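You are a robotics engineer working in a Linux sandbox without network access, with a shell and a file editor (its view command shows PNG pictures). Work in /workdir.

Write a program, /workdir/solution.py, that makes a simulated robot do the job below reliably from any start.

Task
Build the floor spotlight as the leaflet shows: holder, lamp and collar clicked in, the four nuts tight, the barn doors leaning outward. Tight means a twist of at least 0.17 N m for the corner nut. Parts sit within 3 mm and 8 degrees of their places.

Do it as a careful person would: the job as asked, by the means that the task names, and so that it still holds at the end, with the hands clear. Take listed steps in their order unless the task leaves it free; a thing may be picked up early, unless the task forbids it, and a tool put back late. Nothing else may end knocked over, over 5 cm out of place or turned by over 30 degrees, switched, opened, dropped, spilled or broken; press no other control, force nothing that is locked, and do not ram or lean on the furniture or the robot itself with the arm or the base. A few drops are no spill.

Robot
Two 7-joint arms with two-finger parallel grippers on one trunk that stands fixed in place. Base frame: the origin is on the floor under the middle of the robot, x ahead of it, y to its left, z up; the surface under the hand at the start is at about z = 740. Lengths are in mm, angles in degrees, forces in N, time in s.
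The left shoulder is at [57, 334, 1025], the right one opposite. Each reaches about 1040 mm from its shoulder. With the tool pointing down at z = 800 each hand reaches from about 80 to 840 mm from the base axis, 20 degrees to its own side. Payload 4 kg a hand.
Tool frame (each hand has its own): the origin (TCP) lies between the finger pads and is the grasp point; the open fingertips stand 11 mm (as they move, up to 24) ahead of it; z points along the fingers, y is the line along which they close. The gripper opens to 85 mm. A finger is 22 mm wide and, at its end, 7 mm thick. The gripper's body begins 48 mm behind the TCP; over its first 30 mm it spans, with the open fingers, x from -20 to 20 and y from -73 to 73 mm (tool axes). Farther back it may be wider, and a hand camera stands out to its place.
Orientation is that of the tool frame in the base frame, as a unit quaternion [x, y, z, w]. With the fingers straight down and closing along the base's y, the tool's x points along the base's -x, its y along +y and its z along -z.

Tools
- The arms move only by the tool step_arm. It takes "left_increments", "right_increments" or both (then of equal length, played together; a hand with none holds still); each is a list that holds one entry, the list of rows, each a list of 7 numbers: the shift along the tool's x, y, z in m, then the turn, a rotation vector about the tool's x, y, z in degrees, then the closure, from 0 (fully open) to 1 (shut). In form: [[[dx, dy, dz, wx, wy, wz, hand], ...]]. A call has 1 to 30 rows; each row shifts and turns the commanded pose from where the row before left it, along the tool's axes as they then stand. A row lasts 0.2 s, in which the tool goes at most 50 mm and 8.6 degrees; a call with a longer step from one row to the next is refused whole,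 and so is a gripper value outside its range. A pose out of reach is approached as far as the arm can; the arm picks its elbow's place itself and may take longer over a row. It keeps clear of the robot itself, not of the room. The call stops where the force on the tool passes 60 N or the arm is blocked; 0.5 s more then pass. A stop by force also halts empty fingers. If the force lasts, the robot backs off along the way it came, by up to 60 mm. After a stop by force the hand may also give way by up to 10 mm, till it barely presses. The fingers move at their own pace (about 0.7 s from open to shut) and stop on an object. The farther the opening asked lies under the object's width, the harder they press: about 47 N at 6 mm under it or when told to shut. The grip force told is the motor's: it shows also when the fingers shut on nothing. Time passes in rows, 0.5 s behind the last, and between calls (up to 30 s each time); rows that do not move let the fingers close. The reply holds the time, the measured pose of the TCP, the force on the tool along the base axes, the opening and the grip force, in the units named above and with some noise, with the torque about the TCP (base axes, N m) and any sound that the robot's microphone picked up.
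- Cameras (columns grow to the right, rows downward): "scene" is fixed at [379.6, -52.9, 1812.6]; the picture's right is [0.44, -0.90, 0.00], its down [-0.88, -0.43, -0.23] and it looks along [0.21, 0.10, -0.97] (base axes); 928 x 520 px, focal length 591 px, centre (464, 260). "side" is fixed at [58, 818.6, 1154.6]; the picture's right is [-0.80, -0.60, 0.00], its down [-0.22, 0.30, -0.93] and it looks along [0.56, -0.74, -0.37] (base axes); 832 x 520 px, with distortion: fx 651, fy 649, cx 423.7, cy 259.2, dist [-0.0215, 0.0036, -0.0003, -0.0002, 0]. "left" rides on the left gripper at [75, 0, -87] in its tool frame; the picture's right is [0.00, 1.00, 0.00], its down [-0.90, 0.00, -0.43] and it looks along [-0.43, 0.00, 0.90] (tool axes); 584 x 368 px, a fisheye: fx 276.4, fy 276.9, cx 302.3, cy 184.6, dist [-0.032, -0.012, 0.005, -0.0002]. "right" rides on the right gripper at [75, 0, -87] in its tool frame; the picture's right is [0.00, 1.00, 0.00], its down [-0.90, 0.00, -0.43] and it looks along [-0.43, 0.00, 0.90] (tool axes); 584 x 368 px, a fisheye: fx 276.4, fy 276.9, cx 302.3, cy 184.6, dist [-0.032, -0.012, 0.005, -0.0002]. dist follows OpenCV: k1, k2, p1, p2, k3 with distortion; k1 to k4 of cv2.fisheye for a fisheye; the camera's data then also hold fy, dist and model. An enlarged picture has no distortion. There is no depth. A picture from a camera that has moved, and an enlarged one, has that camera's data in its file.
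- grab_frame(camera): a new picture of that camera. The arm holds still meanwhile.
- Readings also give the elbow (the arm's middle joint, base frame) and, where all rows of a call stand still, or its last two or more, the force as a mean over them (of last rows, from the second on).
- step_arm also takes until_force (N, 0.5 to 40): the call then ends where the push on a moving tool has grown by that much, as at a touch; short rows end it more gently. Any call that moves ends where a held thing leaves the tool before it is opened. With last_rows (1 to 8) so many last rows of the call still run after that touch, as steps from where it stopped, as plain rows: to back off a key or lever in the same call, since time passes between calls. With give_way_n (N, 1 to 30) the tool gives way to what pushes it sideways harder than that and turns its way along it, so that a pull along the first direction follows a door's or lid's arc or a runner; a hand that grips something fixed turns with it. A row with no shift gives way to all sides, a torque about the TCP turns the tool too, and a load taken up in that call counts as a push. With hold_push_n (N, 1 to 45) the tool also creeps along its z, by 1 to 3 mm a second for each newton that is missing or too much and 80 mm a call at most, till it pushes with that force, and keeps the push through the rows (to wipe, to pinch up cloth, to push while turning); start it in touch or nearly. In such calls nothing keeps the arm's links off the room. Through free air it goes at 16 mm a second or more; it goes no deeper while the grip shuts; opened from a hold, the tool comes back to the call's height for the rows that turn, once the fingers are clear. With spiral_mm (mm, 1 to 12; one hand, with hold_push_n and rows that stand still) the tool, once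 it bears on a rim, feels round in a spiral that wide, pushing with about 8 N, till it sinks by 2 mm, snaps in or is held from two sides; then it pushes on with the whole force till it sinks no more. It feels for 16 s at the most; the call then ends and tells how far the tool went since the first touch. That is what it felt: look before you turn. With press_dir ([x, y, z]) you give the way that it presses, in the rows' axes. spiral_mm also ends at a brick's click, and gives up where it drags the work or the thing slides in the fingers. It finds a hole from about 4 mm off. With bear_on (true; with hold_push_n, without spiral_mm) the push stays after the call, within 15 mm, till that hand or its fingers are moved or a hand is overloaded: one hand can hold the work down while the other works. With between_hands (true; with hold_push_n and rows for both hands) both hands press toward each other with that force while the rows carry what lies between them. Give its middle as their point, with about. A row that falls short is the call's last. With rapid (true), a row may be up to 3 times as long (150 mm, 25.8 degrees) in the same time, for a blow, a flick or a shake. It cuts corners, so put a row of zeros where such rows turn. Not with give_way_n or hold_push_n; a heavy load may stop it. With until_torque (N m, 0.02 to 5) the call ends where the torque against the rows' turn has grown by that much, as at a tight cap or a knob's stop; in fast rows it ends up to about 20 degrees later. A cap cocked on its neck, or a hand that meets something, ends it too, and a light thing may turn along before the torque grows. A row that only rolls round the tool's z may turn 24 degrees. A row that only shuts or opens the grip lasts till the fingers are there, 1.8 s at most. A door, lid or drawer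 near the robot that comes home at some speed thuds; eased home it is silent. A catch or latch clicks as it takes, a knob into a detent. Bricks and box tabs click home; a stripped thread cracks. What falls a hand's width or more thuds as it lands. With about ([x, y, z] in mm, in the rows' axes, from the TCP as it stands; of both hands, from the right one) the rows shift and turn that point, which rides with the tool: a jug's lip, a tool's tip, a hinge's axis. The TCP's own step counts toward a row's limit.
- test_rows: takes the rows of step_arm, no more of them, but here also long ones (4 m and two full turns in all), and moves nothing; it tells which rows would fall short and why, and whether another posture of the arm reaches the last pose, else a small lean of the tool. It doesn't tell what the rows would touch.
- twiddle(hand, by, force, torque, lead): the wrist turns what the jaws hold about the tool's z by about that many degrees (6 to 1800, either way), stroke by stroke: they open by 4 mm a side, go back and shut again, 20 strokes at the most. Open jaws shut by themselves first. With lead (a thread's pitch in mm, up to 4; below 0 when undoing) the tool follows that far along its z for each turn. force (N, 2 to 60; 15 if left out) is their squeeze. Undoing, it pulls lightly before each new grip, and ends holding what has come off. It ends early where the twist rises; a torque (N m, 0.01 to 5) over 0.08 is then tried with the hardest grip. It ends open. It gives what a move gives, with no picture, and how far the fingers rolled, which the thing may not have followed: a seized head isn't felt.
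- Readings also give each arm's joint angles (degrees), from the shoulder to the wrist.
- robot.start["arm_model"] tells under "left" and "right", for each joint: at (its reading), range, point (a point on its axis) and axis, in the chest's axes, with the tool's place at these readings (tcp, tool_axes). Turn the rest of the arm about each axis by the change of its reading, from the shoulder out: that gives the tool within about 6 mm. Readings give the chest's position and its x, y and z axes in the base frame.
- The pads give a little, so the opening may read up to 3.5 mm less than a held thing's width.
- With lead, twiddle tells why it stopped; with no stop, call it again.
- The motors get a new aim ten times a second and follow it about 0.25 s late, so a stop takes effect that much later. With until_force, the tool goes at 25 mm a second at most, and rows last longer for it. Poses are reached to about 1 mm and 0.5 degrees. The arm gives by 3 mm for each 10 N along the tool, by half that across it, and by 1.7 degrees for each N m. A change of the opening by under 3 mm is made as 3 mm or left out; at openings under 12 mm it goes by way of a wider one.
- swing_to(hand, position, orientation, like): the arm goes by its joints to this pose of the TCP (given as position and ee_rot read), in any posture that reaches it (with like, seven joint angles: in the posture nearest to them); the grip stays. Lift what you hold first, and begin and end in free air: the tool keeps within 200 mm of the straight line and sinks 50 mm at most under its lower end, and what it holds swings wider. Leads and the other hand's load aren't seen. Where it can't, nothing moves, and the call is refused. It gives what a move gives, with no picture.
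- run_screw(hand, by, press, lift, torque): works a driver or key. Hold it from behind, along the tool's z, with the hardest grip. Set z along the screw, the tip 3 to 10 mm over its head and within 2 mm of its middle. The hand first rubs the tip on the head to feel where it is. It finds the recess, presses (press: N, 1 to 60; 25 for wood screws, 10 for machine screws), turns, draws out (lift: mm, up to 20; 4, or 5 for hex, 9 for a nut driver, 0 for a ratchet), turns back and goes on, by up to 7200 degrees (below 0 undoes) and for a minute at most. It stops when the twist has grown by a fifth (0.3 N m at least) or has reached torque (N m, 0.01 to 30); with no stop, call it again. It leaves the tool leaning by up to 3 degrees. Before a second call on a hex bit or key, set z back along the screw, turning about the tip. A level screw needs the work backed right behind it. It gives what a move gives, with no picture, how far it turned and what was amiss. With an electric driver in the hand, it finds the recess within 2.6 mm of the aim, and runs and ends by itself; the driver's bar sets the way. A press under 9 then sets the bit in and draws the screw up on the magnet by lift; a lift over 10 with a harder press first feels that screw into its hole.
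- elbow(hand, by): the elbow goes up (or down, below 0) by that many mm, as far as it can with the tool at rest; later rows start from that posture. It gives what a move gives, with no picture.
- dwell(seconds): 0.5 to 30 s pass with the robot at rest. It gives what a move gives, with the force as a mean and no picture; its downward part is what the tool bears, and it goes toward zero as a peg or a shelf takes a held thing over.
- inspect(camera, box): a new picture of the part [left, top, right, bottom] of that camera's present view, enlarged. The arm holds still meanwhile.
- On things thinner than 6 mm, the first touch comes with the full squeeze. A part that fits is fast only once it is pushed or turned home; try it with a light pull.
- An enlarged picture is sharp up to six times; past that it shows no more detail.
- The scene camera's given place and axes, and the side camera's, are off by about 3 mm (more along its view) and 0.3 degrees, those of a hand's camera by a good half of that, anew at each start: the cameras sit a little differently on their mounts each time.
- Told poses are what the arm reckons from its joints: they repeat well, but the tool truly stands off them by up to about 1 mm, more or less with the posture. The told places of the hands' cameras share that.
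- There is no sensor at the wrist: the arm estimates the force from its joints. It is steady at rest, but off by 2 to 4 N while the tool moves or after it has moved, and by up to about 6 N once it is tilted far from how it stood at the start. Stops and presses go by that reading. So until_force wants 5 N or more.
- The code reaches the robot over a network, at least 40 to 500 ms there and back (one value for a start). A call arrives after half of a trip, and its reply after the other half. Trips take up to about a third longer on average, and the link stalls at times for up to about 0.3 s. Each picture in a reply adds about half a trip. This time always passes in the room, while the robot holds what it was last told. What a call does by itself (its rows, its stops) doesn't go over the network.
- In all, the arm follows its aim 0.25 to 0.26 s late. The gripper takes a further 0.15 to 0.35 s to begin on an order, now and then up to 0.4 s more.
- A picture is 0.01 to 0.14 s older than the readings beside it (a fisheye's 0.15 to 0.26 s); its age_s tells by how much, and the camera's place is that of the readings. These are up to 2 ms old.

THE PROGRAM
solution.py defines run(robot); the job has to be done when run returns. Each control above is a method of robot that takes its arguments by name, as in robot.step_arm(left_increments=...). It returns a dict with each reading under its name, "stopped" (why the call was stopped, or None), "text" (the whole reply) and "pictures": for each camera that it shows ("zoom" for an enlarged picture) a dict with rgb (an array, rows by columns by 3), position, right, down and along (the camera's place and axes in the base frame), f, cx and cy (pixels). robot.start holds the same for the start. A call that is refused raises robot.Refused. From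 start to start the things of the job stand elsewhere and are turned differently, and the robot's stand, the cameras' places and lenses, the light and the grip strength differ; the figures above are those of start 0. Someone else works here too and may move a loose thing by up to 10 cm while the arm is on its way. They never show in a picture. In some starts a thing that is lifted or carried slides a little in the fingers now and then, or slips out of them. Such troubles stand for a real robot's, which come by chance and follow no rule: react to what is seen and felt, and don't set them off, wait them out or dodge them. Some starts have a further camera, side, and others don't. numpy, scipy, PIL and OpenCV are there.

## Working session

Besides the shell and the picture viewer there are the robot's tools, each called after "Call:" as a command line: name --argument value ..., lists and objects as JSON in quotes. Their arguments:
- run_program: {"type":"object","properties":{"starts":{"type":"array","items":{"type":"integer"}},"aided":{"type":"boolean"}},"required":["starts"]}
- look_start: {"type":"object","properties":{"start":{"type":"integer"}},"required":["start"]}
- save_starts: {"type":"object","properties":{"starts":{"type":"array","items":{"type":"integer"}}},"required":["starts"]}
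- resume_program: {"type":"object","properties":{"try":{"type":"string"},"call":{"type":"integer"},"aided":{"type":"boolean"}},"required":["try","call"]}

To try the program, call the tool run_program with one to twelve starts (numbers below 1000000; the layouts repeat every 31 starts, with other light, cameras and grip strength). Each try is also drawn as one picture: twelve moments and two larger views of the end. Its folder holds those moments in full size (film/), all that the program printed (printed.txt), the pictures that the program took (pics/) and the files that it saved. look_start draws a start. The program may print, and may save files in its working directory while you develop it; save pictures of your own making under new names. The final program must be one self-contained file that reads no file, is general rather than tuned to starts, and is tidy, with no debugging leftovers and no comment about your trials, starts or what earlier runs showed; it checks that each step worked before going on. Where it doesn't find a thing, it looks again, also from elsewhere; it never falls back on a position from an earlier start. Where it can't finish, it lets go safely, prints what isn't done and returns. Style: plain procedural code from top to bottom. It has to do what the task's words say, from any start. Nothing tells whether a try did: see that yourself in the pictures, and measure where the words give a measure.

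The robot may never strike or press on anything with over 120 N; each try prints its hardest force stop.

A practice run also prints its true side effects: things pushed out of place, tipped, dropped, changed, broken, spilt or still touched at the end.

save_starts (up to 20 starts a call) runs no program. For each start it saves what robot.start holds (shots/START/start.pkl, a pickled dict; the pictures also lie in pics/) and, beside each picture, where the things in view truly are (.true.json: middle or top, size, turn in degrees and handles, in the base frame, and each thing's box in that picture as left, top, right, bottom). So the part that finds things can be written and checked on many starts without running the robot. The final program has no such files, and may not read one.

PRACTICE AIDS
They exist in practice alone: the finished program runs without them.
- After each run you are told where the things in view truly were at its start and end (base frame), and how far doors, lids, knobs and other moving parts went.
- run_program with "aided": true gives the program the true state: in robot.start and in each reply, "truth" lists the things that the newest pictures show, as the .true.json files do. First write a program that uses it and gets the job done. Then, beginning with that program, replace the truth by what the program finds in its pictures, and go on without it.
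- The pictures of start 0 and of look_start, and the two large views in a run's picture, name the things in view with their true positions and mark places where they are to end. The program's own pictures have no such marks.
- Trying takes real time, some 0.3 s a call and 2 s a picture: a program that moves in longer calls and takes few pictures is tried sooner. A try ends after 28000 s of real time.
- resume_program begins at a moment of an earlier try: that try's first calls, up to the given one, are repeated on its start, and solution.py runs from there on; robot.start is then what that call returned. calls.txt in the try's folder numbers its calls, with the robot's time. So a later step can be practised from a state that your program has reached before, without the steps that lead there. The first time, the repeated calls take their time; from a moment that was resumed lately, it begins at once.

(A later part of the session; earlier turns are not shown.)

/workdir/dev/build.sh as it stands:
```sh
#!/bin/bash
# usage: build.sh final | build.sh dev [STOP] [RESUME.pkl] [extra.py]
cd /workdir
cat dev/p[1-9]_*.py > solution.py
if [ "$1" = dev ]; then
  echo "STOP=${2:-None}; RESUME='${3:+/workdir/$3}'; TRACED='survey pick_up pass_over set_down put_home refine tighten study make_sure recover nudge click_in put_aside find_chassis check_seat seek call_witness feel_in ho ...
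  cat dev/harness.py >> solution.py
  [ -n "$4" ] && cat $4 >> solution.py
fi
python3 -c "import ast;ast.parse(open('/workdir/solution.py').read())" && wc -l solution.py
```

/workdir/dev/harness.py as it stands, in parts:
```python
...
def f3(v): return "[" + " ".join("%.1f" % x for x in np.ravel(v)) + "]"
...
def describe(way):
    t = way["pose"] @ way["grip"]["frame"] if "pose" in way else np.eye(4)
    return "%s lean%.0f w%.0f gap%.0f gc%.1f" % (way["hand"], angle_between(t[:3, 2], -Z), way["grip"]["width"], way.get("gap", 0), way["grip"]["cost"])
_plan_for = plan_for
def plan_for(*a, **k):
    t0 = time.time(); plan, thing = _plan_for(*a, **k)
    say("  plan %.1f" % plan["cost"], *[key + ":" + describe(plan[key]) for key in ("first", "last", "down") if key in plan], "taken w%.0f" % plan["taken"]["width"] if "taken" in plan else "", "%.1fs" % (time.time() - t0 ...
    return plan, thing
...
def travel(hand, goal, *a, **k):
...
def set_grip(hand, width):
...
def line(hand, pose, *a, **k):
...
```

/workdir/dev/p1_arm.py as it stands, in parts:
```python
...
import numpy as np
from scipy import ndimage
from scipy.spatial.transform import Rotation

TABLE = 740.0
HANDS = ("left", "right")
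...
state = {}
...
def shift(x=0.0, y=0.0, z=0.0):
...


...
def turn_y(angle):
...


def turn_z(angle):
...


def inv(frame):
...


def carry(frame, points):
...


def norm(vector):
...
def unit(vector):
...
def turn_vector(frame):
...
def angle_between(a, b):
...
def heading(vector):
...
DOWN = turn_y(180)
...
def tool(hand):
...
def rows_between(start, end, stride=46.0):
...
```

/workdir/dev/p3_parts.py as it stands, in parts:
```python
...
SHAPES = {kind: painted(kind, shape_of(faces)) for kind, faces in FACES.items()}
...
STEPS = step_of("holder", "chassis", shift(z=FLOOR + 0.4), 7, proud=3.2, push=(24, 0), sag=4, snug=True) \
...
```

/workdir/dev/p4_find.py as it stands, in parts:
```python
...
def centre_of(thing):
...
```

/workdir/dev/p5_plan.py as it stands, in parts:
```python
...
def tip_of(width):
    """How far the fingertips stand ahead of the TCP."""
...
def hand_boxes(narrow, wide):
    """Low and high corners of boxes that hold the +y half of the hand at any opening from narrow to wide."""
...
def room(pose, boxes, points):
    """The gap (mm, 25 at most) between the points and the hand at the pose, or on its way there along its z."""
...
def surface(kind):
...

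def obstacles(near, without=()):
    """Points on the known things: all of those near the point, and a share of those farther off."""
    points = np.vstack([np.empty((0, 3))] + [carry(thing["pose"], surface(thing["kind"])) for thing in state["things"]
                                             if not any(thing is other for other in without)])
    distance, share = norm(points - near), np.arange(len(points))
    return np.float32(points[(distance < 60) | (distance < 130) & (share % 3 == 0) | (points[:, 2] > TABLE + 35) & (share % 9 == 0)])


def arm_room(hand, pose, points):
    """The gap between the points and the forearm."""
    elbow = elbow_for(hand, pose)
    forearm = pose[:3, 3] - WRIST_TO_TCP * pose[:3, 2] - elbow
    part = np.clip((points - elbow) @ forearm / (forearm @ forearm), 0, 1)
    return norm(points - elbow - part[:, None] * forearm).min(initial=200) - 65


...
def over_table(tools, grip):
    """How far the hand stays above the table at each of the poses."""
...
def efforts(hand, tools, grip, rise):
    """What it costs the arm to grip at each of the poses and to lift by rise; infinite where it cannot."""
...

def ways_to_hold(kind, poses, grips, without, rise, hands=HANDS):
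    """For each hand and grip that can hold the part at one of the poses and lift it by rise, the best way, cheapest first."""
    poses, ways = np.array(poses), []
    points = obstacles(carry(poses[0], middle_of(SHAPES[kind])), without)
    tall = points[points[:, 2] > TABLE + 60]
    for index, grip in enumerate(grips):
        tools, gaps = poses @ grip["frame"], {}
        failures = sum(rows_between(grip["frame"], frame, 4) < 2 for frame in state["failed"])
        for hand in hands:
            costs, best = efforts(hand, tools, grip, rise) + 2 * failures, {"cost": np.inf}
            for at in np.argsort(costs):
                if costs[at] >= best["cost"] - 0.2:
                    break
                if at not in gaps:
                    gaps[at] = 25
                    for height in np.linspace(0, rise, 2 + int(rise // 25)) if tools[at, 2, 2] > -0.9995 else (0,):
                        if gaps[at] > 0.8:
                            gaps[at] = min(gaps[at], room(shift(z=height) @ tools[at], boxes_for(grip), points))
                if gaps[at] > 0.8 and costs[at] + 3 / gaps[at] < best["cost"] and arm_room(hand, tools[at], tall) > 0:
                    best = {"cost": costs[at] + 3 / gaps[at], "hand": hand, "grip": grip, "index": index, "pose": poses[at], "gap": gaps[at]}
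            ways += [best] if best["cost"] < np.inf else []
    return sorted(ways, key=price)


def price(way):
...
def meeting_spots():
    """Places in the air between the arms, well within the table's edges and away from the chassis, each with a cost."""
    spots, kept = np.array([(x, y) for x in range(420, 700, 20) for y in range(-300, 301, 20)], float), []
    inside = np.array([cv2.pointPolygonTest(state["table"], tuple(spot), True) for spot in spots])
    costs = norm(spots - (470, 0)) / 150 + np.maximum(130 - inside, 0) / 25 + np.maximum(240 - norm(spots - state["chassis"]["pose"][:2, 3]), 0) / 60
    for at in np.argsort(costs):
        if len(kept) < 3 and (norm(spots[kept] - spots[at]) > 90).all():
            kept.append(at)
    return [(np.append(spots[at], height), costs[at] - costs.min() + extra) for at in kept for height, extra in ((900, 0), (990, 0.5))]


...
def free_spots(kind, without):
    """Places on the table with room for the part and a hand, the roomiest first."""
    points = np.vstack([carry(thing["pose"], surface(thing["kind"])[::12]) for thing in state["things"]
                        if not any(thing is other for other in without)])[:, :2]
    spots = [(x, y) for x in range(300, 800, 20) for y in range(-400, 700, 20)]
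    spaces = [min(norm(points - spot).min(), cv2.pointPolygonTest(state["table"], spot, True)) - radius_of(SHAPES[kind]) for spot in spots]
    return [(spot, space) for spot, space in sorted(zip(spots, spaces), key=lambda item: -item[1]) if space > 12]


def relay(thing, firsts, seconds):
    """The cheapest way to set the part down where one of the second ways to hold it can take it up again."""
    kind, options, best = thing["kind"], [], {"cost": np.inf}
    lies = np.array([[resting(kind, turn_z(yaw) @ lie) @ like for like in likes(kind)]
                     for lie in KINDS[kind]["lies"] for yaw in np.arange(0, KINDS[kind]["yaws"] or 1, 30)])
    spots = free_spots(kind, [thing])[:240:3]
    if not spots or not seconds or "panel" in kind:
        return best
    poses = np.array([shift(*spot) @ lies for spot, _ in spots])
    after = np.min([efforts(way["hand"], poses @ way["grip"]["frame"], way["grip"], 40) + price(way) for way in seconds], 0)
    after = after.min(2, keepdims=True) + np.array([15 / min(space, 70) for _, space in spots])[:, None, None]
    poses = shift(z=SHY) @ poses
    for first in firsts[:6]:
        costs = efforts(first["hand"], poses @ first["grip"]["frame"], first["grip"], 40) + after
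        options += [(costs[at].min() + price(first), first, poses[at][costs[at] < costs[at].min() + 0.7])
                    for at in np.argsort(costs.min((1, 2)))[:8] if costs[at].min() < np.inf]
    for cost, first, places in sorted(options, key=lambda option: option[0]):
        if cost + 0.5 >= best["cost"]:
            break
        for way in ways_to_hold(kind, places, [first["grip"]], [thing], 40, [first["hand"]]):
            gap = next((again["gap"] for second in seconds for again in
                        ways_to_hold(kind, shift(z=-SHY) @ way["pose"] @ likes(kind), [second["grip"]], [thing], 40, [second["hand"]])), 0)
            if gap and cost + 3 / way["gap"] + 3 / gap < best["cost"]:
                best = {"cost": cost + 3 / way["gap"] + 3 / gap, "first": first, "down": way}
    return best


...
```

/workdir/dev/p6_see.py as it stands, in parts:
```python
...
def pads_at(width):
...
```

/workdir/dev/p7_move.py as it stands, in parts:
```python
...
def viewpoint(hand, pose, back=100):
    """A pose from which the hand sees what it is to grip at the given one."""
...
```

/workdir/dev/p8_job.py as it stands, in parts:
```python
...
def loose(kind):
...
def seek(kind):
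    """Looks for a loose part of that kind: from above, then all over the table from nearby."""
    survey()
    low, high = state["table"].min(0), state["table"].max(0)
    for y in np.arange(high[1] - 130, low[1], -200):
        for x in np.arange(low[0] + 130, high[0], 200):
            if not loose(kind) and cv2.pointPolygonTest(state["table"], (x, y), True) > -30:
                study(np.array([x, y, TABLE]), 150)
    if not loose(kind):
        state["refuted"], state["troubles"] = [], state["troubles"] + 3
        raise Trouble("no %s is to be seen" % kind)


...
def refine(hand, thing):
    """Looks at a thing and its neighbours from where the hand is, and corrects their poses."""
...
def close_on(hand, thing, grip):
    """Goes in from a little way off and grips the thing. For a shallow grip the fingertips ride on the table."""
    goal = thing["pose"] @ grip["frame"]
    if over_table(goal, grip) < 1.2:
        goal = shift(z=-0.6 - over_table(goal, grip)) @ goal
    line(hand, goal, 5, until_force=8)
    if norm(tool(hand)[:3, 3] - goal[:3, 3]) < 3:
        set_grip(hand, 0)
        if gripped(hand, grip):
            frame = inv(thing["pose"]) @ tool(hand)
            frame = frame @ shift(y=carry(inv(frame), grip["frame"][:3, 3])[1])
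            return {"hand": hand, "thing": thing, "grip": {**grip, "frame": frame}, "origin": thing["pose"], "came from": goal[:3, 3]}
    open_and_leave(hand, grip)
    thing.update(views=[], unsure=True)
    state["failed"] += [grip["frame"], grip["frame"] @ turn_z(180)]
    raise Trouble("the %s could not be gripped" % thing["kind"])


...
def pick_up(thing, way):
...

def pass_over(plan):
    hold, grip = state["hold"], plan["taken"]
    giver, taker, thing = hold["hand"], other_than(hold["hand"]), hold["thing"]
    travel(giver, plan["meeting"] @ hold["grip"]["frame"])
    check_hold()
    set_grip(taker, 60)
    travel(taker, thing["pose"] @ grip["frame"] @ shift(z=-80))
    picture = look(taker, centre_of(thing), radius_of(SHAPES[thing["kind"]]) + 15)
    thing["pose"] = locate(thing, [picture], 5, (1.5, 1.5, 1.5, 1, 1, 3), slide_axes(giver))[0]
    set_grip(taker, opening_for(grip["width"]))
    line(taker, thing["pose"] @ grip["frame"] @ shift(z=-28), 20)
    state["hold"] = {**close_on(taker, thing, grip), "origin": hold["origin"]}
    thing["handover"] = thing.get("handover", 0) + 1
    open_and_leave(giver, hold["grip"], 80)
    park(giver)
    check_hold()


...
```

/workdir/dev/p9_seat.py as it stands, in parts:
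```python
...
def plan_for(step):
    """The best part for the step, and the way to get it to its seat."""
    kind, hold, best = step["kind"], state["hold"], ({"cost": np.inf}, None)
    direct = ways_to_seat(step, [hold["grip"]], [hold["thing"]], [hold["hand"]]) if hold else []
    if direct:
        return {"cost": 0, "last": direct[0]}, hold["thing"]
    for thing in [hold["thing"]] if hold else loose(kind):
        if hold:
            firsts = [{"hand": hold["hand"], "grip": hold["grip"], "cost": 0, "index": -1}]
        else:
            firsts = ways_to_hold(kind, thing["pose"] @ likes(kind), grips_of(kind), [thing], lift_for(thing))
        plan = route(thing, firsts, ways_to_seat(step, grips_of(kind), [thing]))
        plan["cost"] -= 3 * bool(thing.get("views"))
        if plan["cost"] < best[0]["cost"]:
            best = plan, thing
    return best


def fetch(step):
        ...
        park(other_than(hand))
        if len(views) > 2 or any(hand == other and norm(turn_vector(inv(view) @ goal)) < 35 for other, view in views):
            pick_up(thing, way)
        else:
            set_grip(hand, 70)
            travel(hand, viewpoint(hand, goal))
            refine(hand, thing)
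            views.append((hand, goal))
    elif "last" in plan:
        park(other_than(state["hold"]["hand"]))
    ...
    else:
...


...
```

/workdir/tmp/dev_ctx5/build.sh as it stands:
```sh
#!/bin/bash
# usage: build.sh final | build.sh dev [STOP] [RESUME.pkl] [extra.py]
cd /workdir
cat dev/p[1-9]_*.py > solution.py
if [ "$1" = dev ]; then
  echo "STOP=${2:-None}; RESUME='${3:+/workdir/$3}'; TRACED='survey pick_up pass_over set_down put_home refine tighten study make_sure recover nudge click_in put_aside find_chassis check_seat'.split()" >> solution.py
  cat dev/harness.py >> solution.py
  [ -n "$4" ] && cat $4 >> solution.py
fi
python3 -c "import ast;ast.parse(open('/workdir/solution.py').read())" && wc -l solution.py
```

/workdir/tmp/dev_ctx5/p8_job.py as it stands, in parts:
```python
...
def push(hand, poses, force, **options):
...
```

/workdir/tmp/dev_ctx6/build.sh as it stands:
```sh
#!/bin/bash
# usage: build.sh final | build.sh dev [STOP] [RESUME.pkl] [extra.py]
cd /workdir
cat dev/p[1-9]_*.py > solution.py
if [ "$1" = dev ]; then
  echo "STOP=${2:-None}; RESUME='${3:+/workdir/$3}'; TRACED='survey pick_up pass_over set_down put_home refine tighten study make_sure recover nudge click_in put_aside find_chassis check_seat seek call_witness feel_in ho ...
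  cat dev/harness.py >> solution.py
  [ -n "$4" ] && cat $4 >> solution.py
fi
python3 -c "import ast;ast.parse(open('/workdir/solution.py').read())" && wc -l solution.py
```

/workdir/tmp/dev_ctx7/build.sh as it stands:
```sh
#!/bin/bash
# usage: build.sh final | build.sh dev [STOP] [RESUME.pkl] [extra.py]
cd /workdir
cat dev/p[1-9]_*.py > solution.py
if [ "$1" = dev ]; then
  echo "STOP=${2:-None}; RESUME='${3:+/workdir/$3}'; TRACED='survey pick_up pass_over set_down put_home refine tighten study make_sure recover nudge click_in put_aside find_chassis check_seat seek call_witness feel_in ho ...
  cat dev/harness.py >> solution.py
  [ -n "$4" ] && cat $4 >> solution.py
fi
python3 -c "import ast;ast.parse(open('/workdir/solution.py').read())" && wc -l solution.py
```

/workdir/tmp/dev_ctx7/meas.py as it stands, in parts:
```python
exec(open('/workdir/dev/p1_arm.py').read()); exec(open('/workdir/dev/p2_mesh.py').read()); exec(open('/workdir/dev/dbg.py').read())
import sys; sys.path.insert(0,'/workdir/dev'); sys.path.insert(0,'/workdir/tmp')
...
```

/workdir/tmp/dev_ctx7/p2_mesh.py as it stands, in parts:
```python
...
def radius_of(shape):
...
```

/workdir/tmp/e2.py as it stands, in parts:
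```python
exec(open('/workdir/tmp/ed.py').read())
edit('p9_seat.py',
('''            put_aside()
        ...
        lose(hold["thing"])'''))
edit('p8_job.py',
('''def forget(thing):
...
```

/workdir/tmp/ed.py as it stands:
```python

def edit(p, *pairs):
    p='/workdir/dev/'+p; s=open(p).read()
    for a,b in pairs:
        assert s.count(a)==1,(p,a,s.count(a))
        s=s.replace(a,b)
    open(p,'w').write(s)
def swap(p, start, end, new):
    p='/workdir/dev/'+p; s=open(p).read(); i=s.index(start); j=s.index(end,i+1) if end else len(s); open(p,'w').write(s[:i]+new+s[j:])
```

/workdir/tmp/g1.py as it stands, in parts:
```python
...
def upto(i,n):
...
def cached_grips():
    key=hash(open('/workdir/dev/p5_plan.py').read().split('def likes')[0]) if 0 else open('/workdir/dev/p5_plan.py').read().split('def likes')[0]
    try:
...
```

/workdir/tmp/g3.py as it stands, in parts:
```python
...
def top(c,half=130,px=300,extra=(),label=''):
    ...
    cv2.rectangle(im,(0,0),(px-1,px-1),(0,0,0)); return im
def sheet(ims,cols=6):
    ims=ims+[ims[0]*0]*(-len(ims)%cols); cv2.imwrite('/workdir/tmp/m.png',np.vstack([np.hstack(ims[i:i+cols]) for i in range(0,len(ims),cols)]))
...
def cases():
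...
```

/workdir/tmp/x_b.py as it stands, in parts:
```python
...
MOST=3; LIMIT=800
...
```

```bash
cd /workdir && export OMP_NUM_THREADS=1 OPENBLAS_NUM_THREADS=1; sort -n tmp/g1a.out tmp/g1b.out > tmp/cases.txt; tail -1 tmp/cases.txt; sed -i 's/def sheet(ims,cols=6)/def sheet(ims,cols=4)/' tmp/g3.py; python3 tmp/g3.py draw
```

```text
30 lamp:lR0/w15/g25/c8 filt:rD30/w4/g25/c5 leaf:rH0/w30/g14/c9 leaf:lH0/w30/g25/c8 leaf:lH0/w30/g5/c9 leaf:lR20/w30/g25/c13 27
```

View /workdir/tmp/m.png

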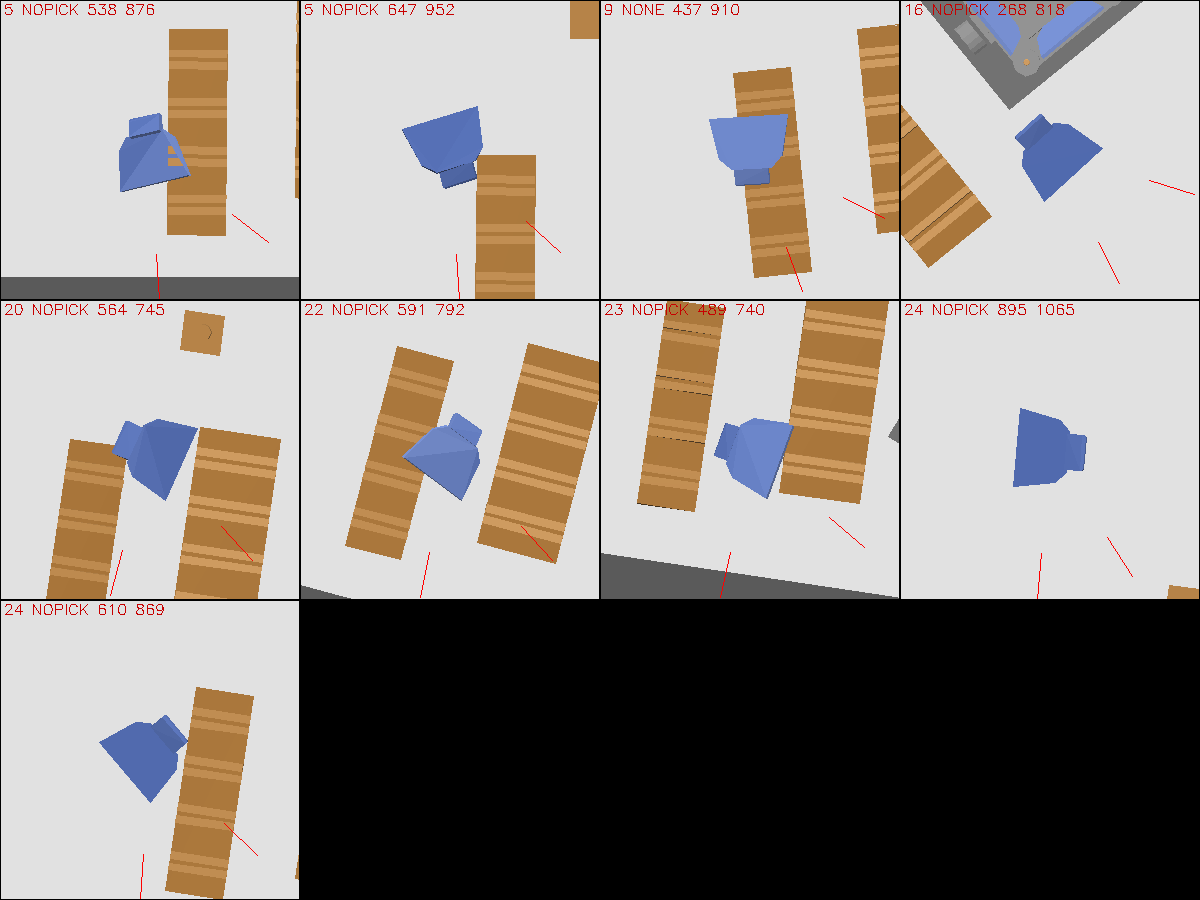

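```bash
cd /workdir && sed -n '/^def shape_of/,/^def /p' dev/p2_mesh.py && cat > tmp/e3.py <<'EOF'
exec(open('/workdir/tmp/ed.py').read())
edit('p1_arm.py',('from scipy import ndimage\n','from scipy import ndimage\nfrom scipy.spatial import cKDTree\n'))
swap('p5_plan.py','def obstacles(','def arm_room','''def all_points(without):
    return np.vstack([np.empty((0, 3))] + [carry(thing["pose"], surface(thing["kind"])) for thing in state["things"]
                                           if not any(thing is other for other in without)])


def obstacles(near, without=()):
    """Points on the known things: all of those near the point, and a share of those farther off."""
    points = all_points(without)
    distance, share = norm(points - near), np.arange(len(points))
    return np.float32(points[(distance < 60) | (distance < 130) & (share % 3 == 0) | (points[:, 2] > TABLE + 35) & (share % 9 == 0)])


def inland(places):
    """How far each of the places lies within the table's edges."""
    return np.array([cv2.pointPolygonTest(state["table"], (float(place[0]), float(place[1])), True) for place in places])


''')
swap('p5_plan.py','    points = np.vstack([carry(thing["pose"], surface(thing["kind"])[::12])','def relay','''    spots = [(x, y) for x in range(300, 800, 20) for y in range(-400, 700, 20)]
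    spaces = np.minimum(cKDTree(all_points(without)[::4, :2]).query(spots)[0], inland(spots)) - radius_of(SHAPES[kind])
    return [(spots[at], spaces[at]) for at in np.argsort(-spaces) if spaces[at] > 12]


''')
edit('p5_plan.py',('''    inside = np.array([cv2.pointPolygonTest(state["table"], tuple(spot), True) for spot in spots])
    costs = norm(spots - (470, 0)) / 150 + np.maximum(130 - inside, 0) / 25 + np.maximum(240 - norm(spots - state["chassis"]["pose"][:2, 3]), 0) / 60
''','''    costs = norm(spots - (470, 0)) / 150 + np.maximum(130 - inland(spots), 0) / 25 \\
        + np.maximum(240 - norm(spots - state["chassis"]["pose"][:2, 3]), 0) / 60
'''),
('''        tools, gaps = poses @ grip["frame"], {}
        failures = sum(rows_between(grip["frame"], frame, 4) < 2 for frame in state["failed"])
''','''        tools, gaps = poses @ grip["frame"], {}
'''),('+ 2 * failures, {','+ 2 * failures(grip["frame"]), {'),
('''def ways_to_hold(''','''def failures(frame):
    """How often a grip like this one has been in vain in the present step."""
    return sum(rows_between(frame, other @ like, 4) < 2 for other in state["failed"] for like in (np.eye(4), turn_z(180)))


def ways_to_hold('''))
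open('/workdir/dev/p5_plan.py','a').write('''

# ---------------------------------------------------------------- pushing a part to where it can be gripped

def shoves(thing):
    """Shifts along the table that take the thing to where it lies freer and in easier reach, with their costs, cheapest first."""
    body, others = carry(thing["pose"], SHAPES[thing["kind"]]["points"][::4]) + 3 * Z, cKDTree(all_points([thing]))
    lengths, options = np.arange(4, 220, 4), []
    for yaw in range(0, 360, 10):
        shifts = lengths[:, None] * turn_z(yaw)[:3, 0]
        gaps, places = np.minimum(others.query(body + shifts[:, None], distance_upper_bound=40)[0].min(1), 40), centre_of(thing) + shifts
        awkward = np.min([np.abs(norm((places - state["shoulder"][hand])[:, :2]) - 520) for hand in HANDS], 0)
        costs = np.cumsum(gaps < 2.5) + (40 - gaps) / 8 + np.maximum(awkward - 130, 0) / 30 + np.maximum(80 - inland(places), 0) / 5 + lengths / 80
        options.append((costs[6:].min(), shifts[6 + costs[6:].argmin()]))
    return sorted(options, key=lambda option: option[0])


def push_for(thing):
    """The cheapest way to make one of those shifts with the sides of the fingertips, as low down as the things about it allow."""
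    body, width = np.float32(carry(thing["pose"], surface(thing["kind"]))), 24 if radius_of(SHAPES[thing["kind"]]) > 30 else 0
    boxes, best = hand_boxes(width, width), {"cost": np.inf}
    stances = np.array([shift(z=11 * abs(np.sin(np.radians(lean)))) @ turn_z(spin) @ DOWN @ turn_y(lean) @ shift(z=-tip_of(width))
                        for spin in (0, 180) for lean in (0, 20, -20, 35, -35, 48)])
    for cost, shove in shoves(thing):
        course = shift(*centre_of(thing)[:2], TABLE) @ turn_z(heading(shove))
        ahead, aside, up = carry(inv(course), body).T
        stroke = np.array([shift(*offset) for offset in np.linspace(0, shove + 8 * unit(shove), 3 + int(norm(shove) / 15))])
        points = np.vstack([obstacles(course[:3, 3] + shove * part, [thing]) for part in (0, 0.6)])
        for height in range(0, int(up[np.abs(np.abs(aside) - width / 2 - 4) < 4].max(initial=0) - 1.5) | 1, 2):
            starts = course @ shift(ahead[(np.abs(aside) < width / 2 + 10) & (up > height - 3)].min() - 19, 0, height) @ stances
            for hand in HANDS:
                costs = cost + height / 8 + efforts(hand, stroke[[0, -1], None] @ starts, {"width": width}, 40).max(0)
                for at in np.argsort(costs):
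                    grip = {"frame": inv(thing["pose"]) @ starts[at], "width": width}
                    if costs[at] < best["cost"] and (total := costs[at] + 2 * failures(grip["frame"])) < best["cost"] \\
                            and room(starts[at], boxes, body) > 1.5 \\
                            and all(room(pose, boxes, points) > 1.5 and arm_room(hand, pose, points) > 0 for pose in stroke @ starts[at]):
                        best = {"cost": total, "first": {"hand": hand, "pose": thing["pose"], "grip": grip}, "push": stroke[-1]}
    return best
''')
edit('p8_job.py',('''    state["failed"] += [grip["frame"], grip["frame"] @ turn_z(180)]
''','''    state["failed"].append(grip["frame"])
'''),
('''cv2.pointPolygonTest(state["table"], (x, y), True) > -30''','''inland([(x, y)])[0] > -30'''),
('''def pass_over(plan):''','''def push_clear(thing, plan):
    """Sets the fingertips down behind the thing and pushes it along the table. It then has to be found anew."""
    hand, grip, shove = plan["first"]["hand"], plan["first"]["grip"], plan["push"][:3, 3]
    start = thing["pose"] @ grip["frame"]
    state["failed"].append(grip["frame"])
    set_grip(hand, grip["width"])
    travel(hand, start @ shift(z=-30))
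    line(hand, shift(z=-4 * (over_table(start, grip) < 1)) @ start, 4, until_force=5)
    thing.update(views=[], unsure=True)
    if norm(tool(hand)[:3, 3] - start[:3, 3]) < 4:
        line(hand, shift(z=0.5) @ tool(hand))
        line(hand, plan["push"] @ state["aim"][hand], 8, until_force=10)
        thing["pose"] = shift(*(tool(hand) - start)[:2, 3]) @ thing["pose"]
        line(hand, shift(*unit(shove) * -6) @ state["aim"][hand])
    line(hand, state["aim"][hand] @ shift(z=-45), 12)


def pass_over(plan):'''))
edit('p9_seat.py',('''        plan["cost"] -= 3 * bool(thing.get("views"))
''','''        awkward = price(plan["first"]) if "first" in plan else np.inf
        if not hold and awkward > 6.5 and (push := push_for(thing))["cost"] / 2 + 4.5 < awkward:
            plan = {**push, "cost": push["cost"] + 20}
        plan["cost"] -= 3 * bool(thing.get("views"))
'''),
('''        if len(views) > 2 or any(hand == other and norm(turn_vector(inv(view) @ goal)) < 35 for other, view in views):
            pick_up(thing, way)
        else:
            set_grip(hand, 70)
            travel(hand, viewpoint(hand, goal))
            refine(hand, thing)
            views.append((hand, goal))
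''','''        if len(views) < 3 and not any(hand == other and norm(turn_vector(inv(view) @ goal)) < 35 for other, view in views):
            set_grip(hand, 70)
            travel(hand, viewpoint(hand, goal))
            refine(hand, thing)
            views.append((hand, goal))
        elif "push" in plan:
            push_clear(thing, plan)
        else:
            pick_up(thing, way)
'''))
edit('harness.py',('''way.get("gap", 0), way["grip"]["cost"])''','''way.get("gap", 0), way["grip"].get("cost", 0))'''),
('''if "taken" in plan else "",''','''if "taken" in plan else "push " + f3(plan["push"][:3, 3]) if "push" in plan else "",'''))
EOF
python3 tmp/e3.py; sed -i 's/recover nudge/recover push_clear/' dev/build.sh
cat > tmp/g7.py <<'EOF'
import sys; sys.argv=sys.argv[:1]
exec(open('/workdir/tmp/g3.py').read())
SHAPES['pads']=pads_at(24); ims=[]
def allcases():
    yield from cases()
    upto(22,15); yield 22,'filter',loose('filter')[0],STEPS[15]
    for i in (3,8): upto(i,2); yield i,'lamp',loose('lamp')[0],STEPS[2]
for i,w,t,step in allcases():
    t0=time.time(); p=push_for(t); extra=[]
    if 'push' in p:
        s=t['pose']@p['first']['grip']['frame']; SHAPES['pads']=pads_at(p['first']['grip']['width'])
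        extra=[('pads',s,(0,0,255)),('pads',p['push']@s,(0,160,0)),(t['kind'],p['push']@t['pose'],(255,0,0))]
        print(i,'%.1f'%p['cost'],p['first']['hand'],'lean %.0f'%angle_between(s[:3,2],-Z),'h %.1f'%over_table(s,p['first']['grip']),p['push'][:2,3].round(),'best shove %.1f'%shoves(t)[0][0],'%.1fs'%(time.time()-t0))
    else: print(i,'none')
    ims.append(top(centre_of(t),170,extra=extra,label='%d'%i))
sheet(ims)
EOF
export OMP_NUM_THREADS=1 OPENBLAS_NUM_THREADS=1; python3 tmp/g7.py
```

```text
def shape_of(faces, spacing=2.0):
    """Points along the edges of the faces, with the normals that meet there, and the faces as triangles."""
    normals = [unit(np.cross(face, np.roll(face, -1, 0)).sum(0)) for face in faces]
    open_edges, points = {}, []
    for face, normal in zip(faces, normals):
        for a, b in zip(face, np.roll(face, -1, 0)):
            key_a, key_b = tuple(a.round(3)), tuple(b.round(3))
            other = open_edges.pop((key_b, key_a), None)
            if other is None:
                open_edges[key_a, key_b] = normal
            elif other @ normal < 0.9999:
                count = int(norm(b - a) / spacing + 0.47) or 1
                points += [(a + (b - a) * (index + 0.5) / count, unit(b - a), normal, other) for index in range(count)]
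    points = np.array(points)
    triangles, facing = map(np.array, zip(*[((face[0], face[index], face[index + 1]), normal)
                                            for face, normal in zip(faces, normals) for index in range(1, len(face) - 1)]))
    areas = np.clip((np.cross(triangles[:, 1] - triangles[:, 0], triangles[:, 2] - triangles[:, 0]) * facing).sum(1), 0, None) / 2
    chance = np.random.default_rng(0)
    picked = chance.choice(len(areas), int(np.clip(areas.sum() / 16, 300, 2500)), p=areas / areas.sum())
    skin = (triangles[picked] * chance.dirichlet((1, 1, 1), len(picked))[..., None]).sum(1)
    return {"points": points[:, 0], "tangents": points[:, 1], "normals": points[:, 2:], "triangles": triangles,
            "sharp": (points[:, 2] * points[:, 3]).sum(1) < 0.85, "facing": facing, "skin": skin}


def middle_of(shape):
{'holder': 176, 'reflector': 154, 'ring': 154, 'lens': 154, 'nut': 176, 'lamp': 472, 'louvred panel': 186, 'plain panel': 186, 'mount': 22, 'collar': 148, 'filter': 176, 'leaf': 564} 3.406190872192383
5 3.7 left lean 0 h 24.0 [ 0. 64.] best shove 0.7 0.9s
5 2.4 left lean 0 h 2.0 [-83.  48.] best shove 0.6 0.7s
9 3.8 left lean 0 h 22.0 [ 0. 92.] best shove 1.1 0.8s
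16 3.7 right lean 35 h -0.0 [  -0. -188.] best shove 2.1 0.7s
20 11.0 right lean 20 h 6.0 [-35.   6.] best shove 2.5 0.9s
22 6.7 left lean 0 h 24.0 [-39.   7.] best shove 3.7 1.1s
23 9.8 left lean 0 h -0.0 [44.  0.] best shove 7.2 0.9s
24 5.8 left lean 48 h -0.0 [-194.  112.] best shove 4.0 0.4s
24 4.7 left lean 0 h 6.0 [120.   0.] best shove 0.5 0.8s
22 5.8 right lean 35 h -0.0 [-15. -87.] best shove 2.8 1.2s
3 6.7 left lean 20 h 18.0 [ 23. -28.] best shove 4.0 1.4s
8 14.4 left lean 20 h 16.0 [ 12. -34.] best shove 5.7 2.8s
```

View /workdir/tmp/m.png

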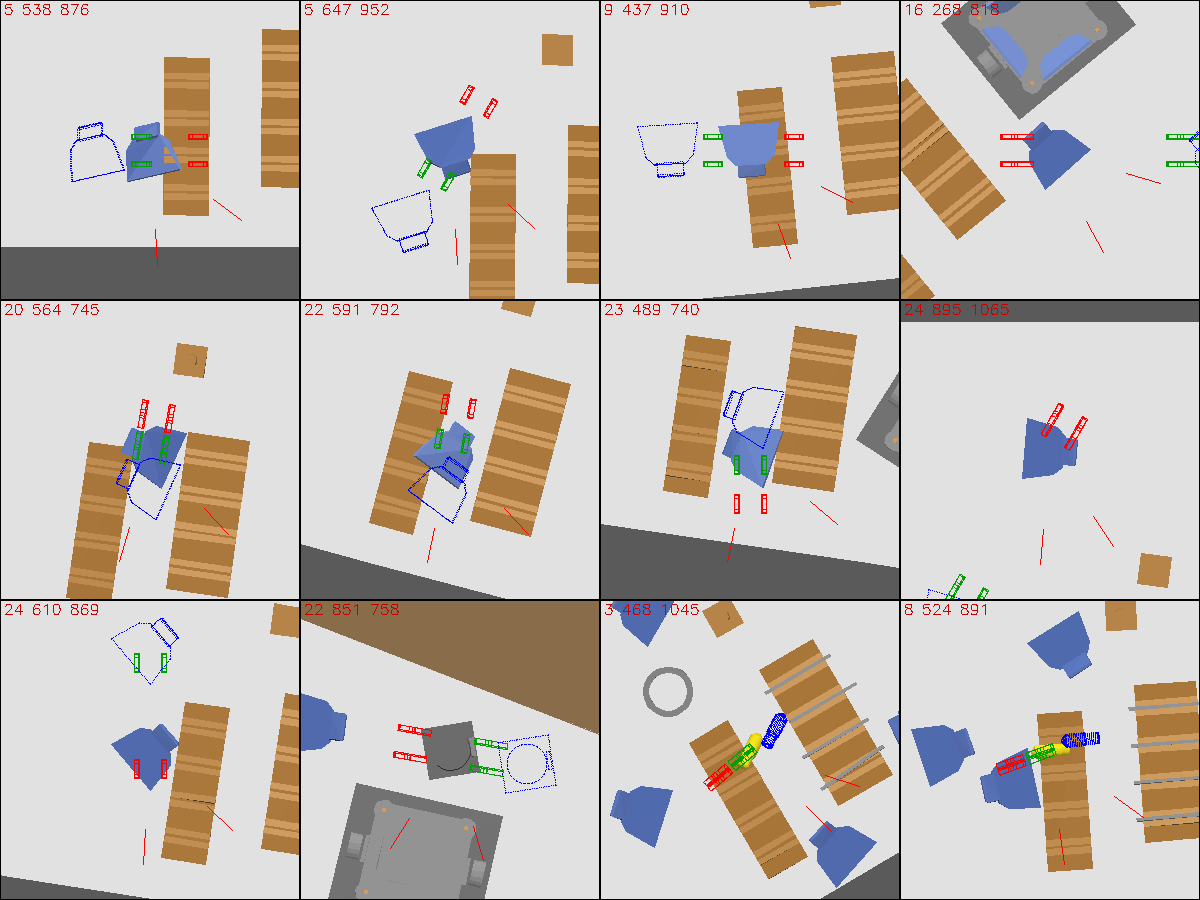

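```bash
cd /workdir && cat > tmp/e4.py <<'EOF'
exec(open('/workdir/tmp/ed.py').read())
swap('p5_plan.py','def push_for(thing):',None,'''def stances_behind(body, shove):
    """Openings, costs and poses with which the fingertips stand behind a steep edge of the body, which is to go along the shove."""
    course = shift(*body.mean(0)[:2], min(TABLE, body[:, 2].min())) @ turn_z(heading(shove))
    ahead, aside, up = carry(inv(course), body).T
    leaning = np.array([shift(z=TABLE - course[2, 3] + 11 * abs(np.sin(np.radians(lean)))) @ turn_z(spin) @ DOWN @ turn_y(lean)
                        for spin in (0, 180) for lean in (0, 20, -20, 35, -35, 48)])
    for width in (24, 12, 0):
        for height in range(0, 36, 2):
            foot = ahead[(np.abs(aside) < width / 2 + 10) & (up > height - 2)].min(initial=np.inf)
            edge = ahead[(np.abs(aside) < width / 2 + 10) & (up > height + (3 if height else 1.5))].min(initial=np.inf)
            if edge < foot + 5 and np.ptp(aside) > width + 10:
                yield width, height / 8 + (24 - width) / 12, course @ shift(foot - 19, 0, height) @ leaning @ shift(z=-tip_of(width))


def push_for(thing):
    """The cheapest way to make one of the shifts with the sides of the fingertips."""
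    body, best = np.float32(carry(thing["pose"], surface(thing["kind"]))), {"cost": np.inf}
    for cost, shove in shoves(thing):
        stroke = np.array([shift(*offset) for offset in np.linspace(0, shove + 8 * unit(shove), 3 + int(norm(shove) / 15))])
        points = np.vstack([obstacles(centre_of(thing) + shove * part, [thing]) for part in (0, 0.6)])
        for width, extra, starts in stances_behind(body, shove):
            boxes = hand_boxes(width, width)
            for hand in HANDS:
                costs = cost + extra + efforts(hand, stroke[[0, -1], None] @ starts, {"width": width}, 40).max(0)
                for at in np.argsort(costs):
                    grip = {"frame": inv(thing["pose"]) @ starts[at], "width": width}
                    if costs[at] < best["cost"] and (total := costs[at] + 2 * failures(grip["frame"])) < best["cost"] \\
                            and room(starts[at], boxes, body) > 1.5 \\
                            and all(room(pose, boxes, points) > 1.5 and arm_room(hand, pose, points) > 0 for pose in stroke @ starts[at]):
                        best = {"cost": total, "first": {"hand": hand, "pose": thing["pose"], "grip": grip}, "push": stroke[-1]}
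    return best
''')
EOF
python3 tmp/e4.py; export OMP_NUM_THREADS=1 OPENBLAS_NUM_THREADS=1; python3 tmp/g7.py
```

```text
5 3.7 left lean 20 h 22.0 [12. 67.] best shove 0.7 1.2s
5 2.2 left lean 35 h 0.0 [-44.  52.] best shove 0.6 0.6s
9 2.0 left lean 0 h 8.0 [-16.  91.] best shove 1.1 1.2s
16 3.7 right lean 35 h -0.0 [  -0. -188.] best shove 2.1 0.7s
20 4.2 left lean 0 h 0.0 [52.  0.] best shove 2.5 0.7s
22 5.8 left lean 0 h 2.0 [-35.  20.] best shove 3.7 1.3s
23 9.8 left lean 0 h -0.0 [44.  0.] best shove 7.2 1.2s
24 5.8 left lean 48 h -0.0 [-194.  112.] best shove 4.0 0.4s
24 4.8 left lean 0 h 2.0 [-86.  31.] best shove 0.5 0.8s
22 3.3 right lean 35 h -0.0 [ -74. -203.] best shove 2.8 1.2s
3 8.7 left lean 20 h 18.0 [ 23. -28.] best shove 4.0 1.5s
8 16.4 left lean 20 h 16.0 [ 12. -34.] best shove 5.7 4.0s
```

View /workdir/tmp/m.png

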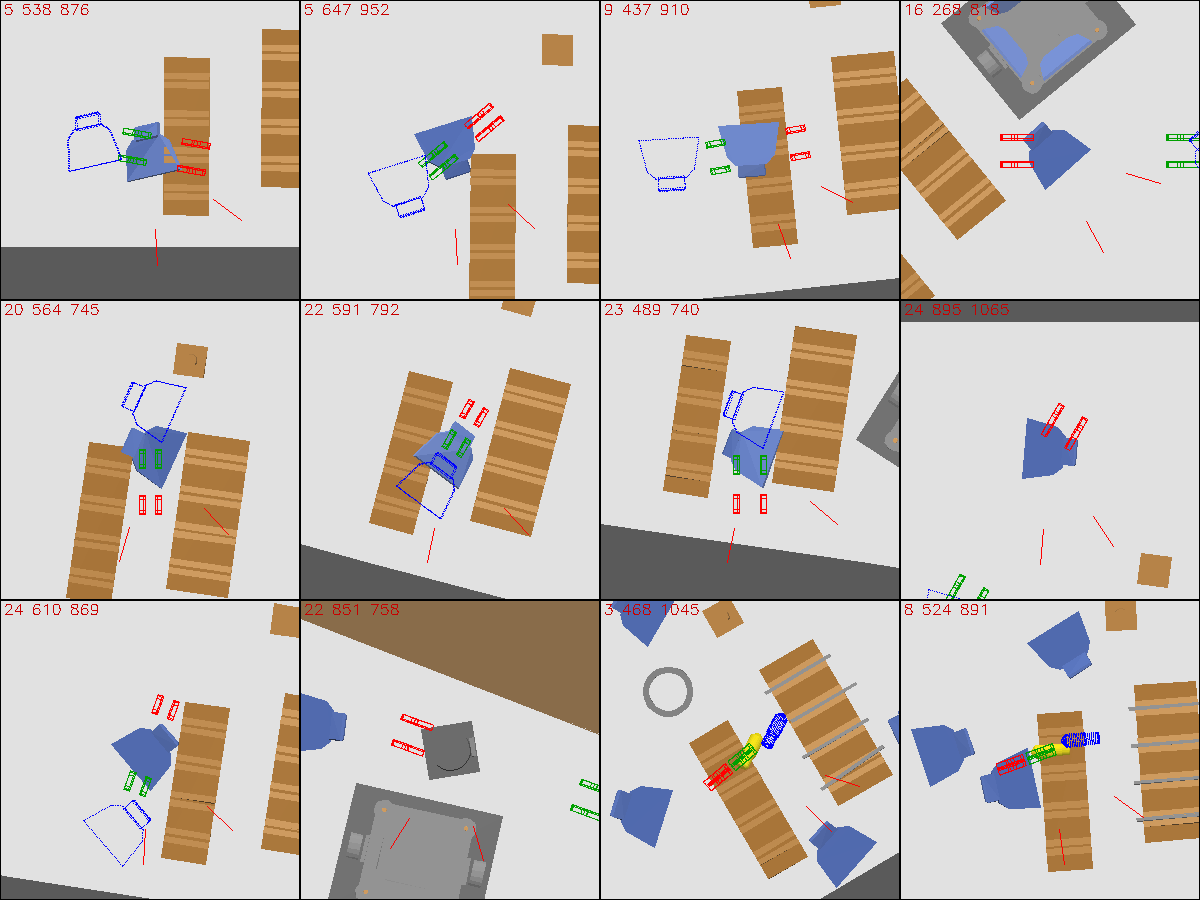

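```bash
cd /workdir && cat tmp/x_b.py; cat > tmp/x_e.py <<'EOF'
ONLY={i:[8,14,16,17,18,19] for i in (5,9,16,20,23,24,1,4,10,21,3)}; ONLY[22]=[8,14,15,16,17,18,19]; MOST=7; LIMIT=3600
EOF
dev/build.sh dev "" "" tmp/x_e.py
```

```text
ONLY={5:[8,9,10],21:[8,11],24:[8,12],8:[0,1,2,3],7:[0,1,2],0:[8,9,13,14],18:[0],22:[0],14:[0],19:[0]}
MOST=3; LIMIT=800
_call2=call
def call(control,**a):
    r=_call2(control,**a)
    if H.get("tight") and control in("step_arm","dwell"):
        h=H["tight"]; say("     nut",control,"w",r[h+"_grip_width"],"F",f3(r[h+"_ft_force"]),"T",r[h+"_torque"])
    return r
_stroke_for=stroke_for
def stroke_for(nut):
    r=_stroke_for(nut); H["hand"]=r[0]; return r
_sg=set_grip
def set_grip(hand,width):
    w=_sg(hand,width)
    if width==29:
        _call2("inspect",camera=hand,box=[200,100,400,300])
        for x in H.get("truth",[]):
            if "mount" in x["name"]: say("     truth mount",x["centre"],x.get("yaw"),"F",f3(reading(hand,"ft_force")))
    return w
_ht=holds_twist
def holds_twist(hand,poses):
    H["tight"]=hand; r=_ht(hand,poses); H["tight"]=None; say("   holds",r); return r
2348 solution.py
```

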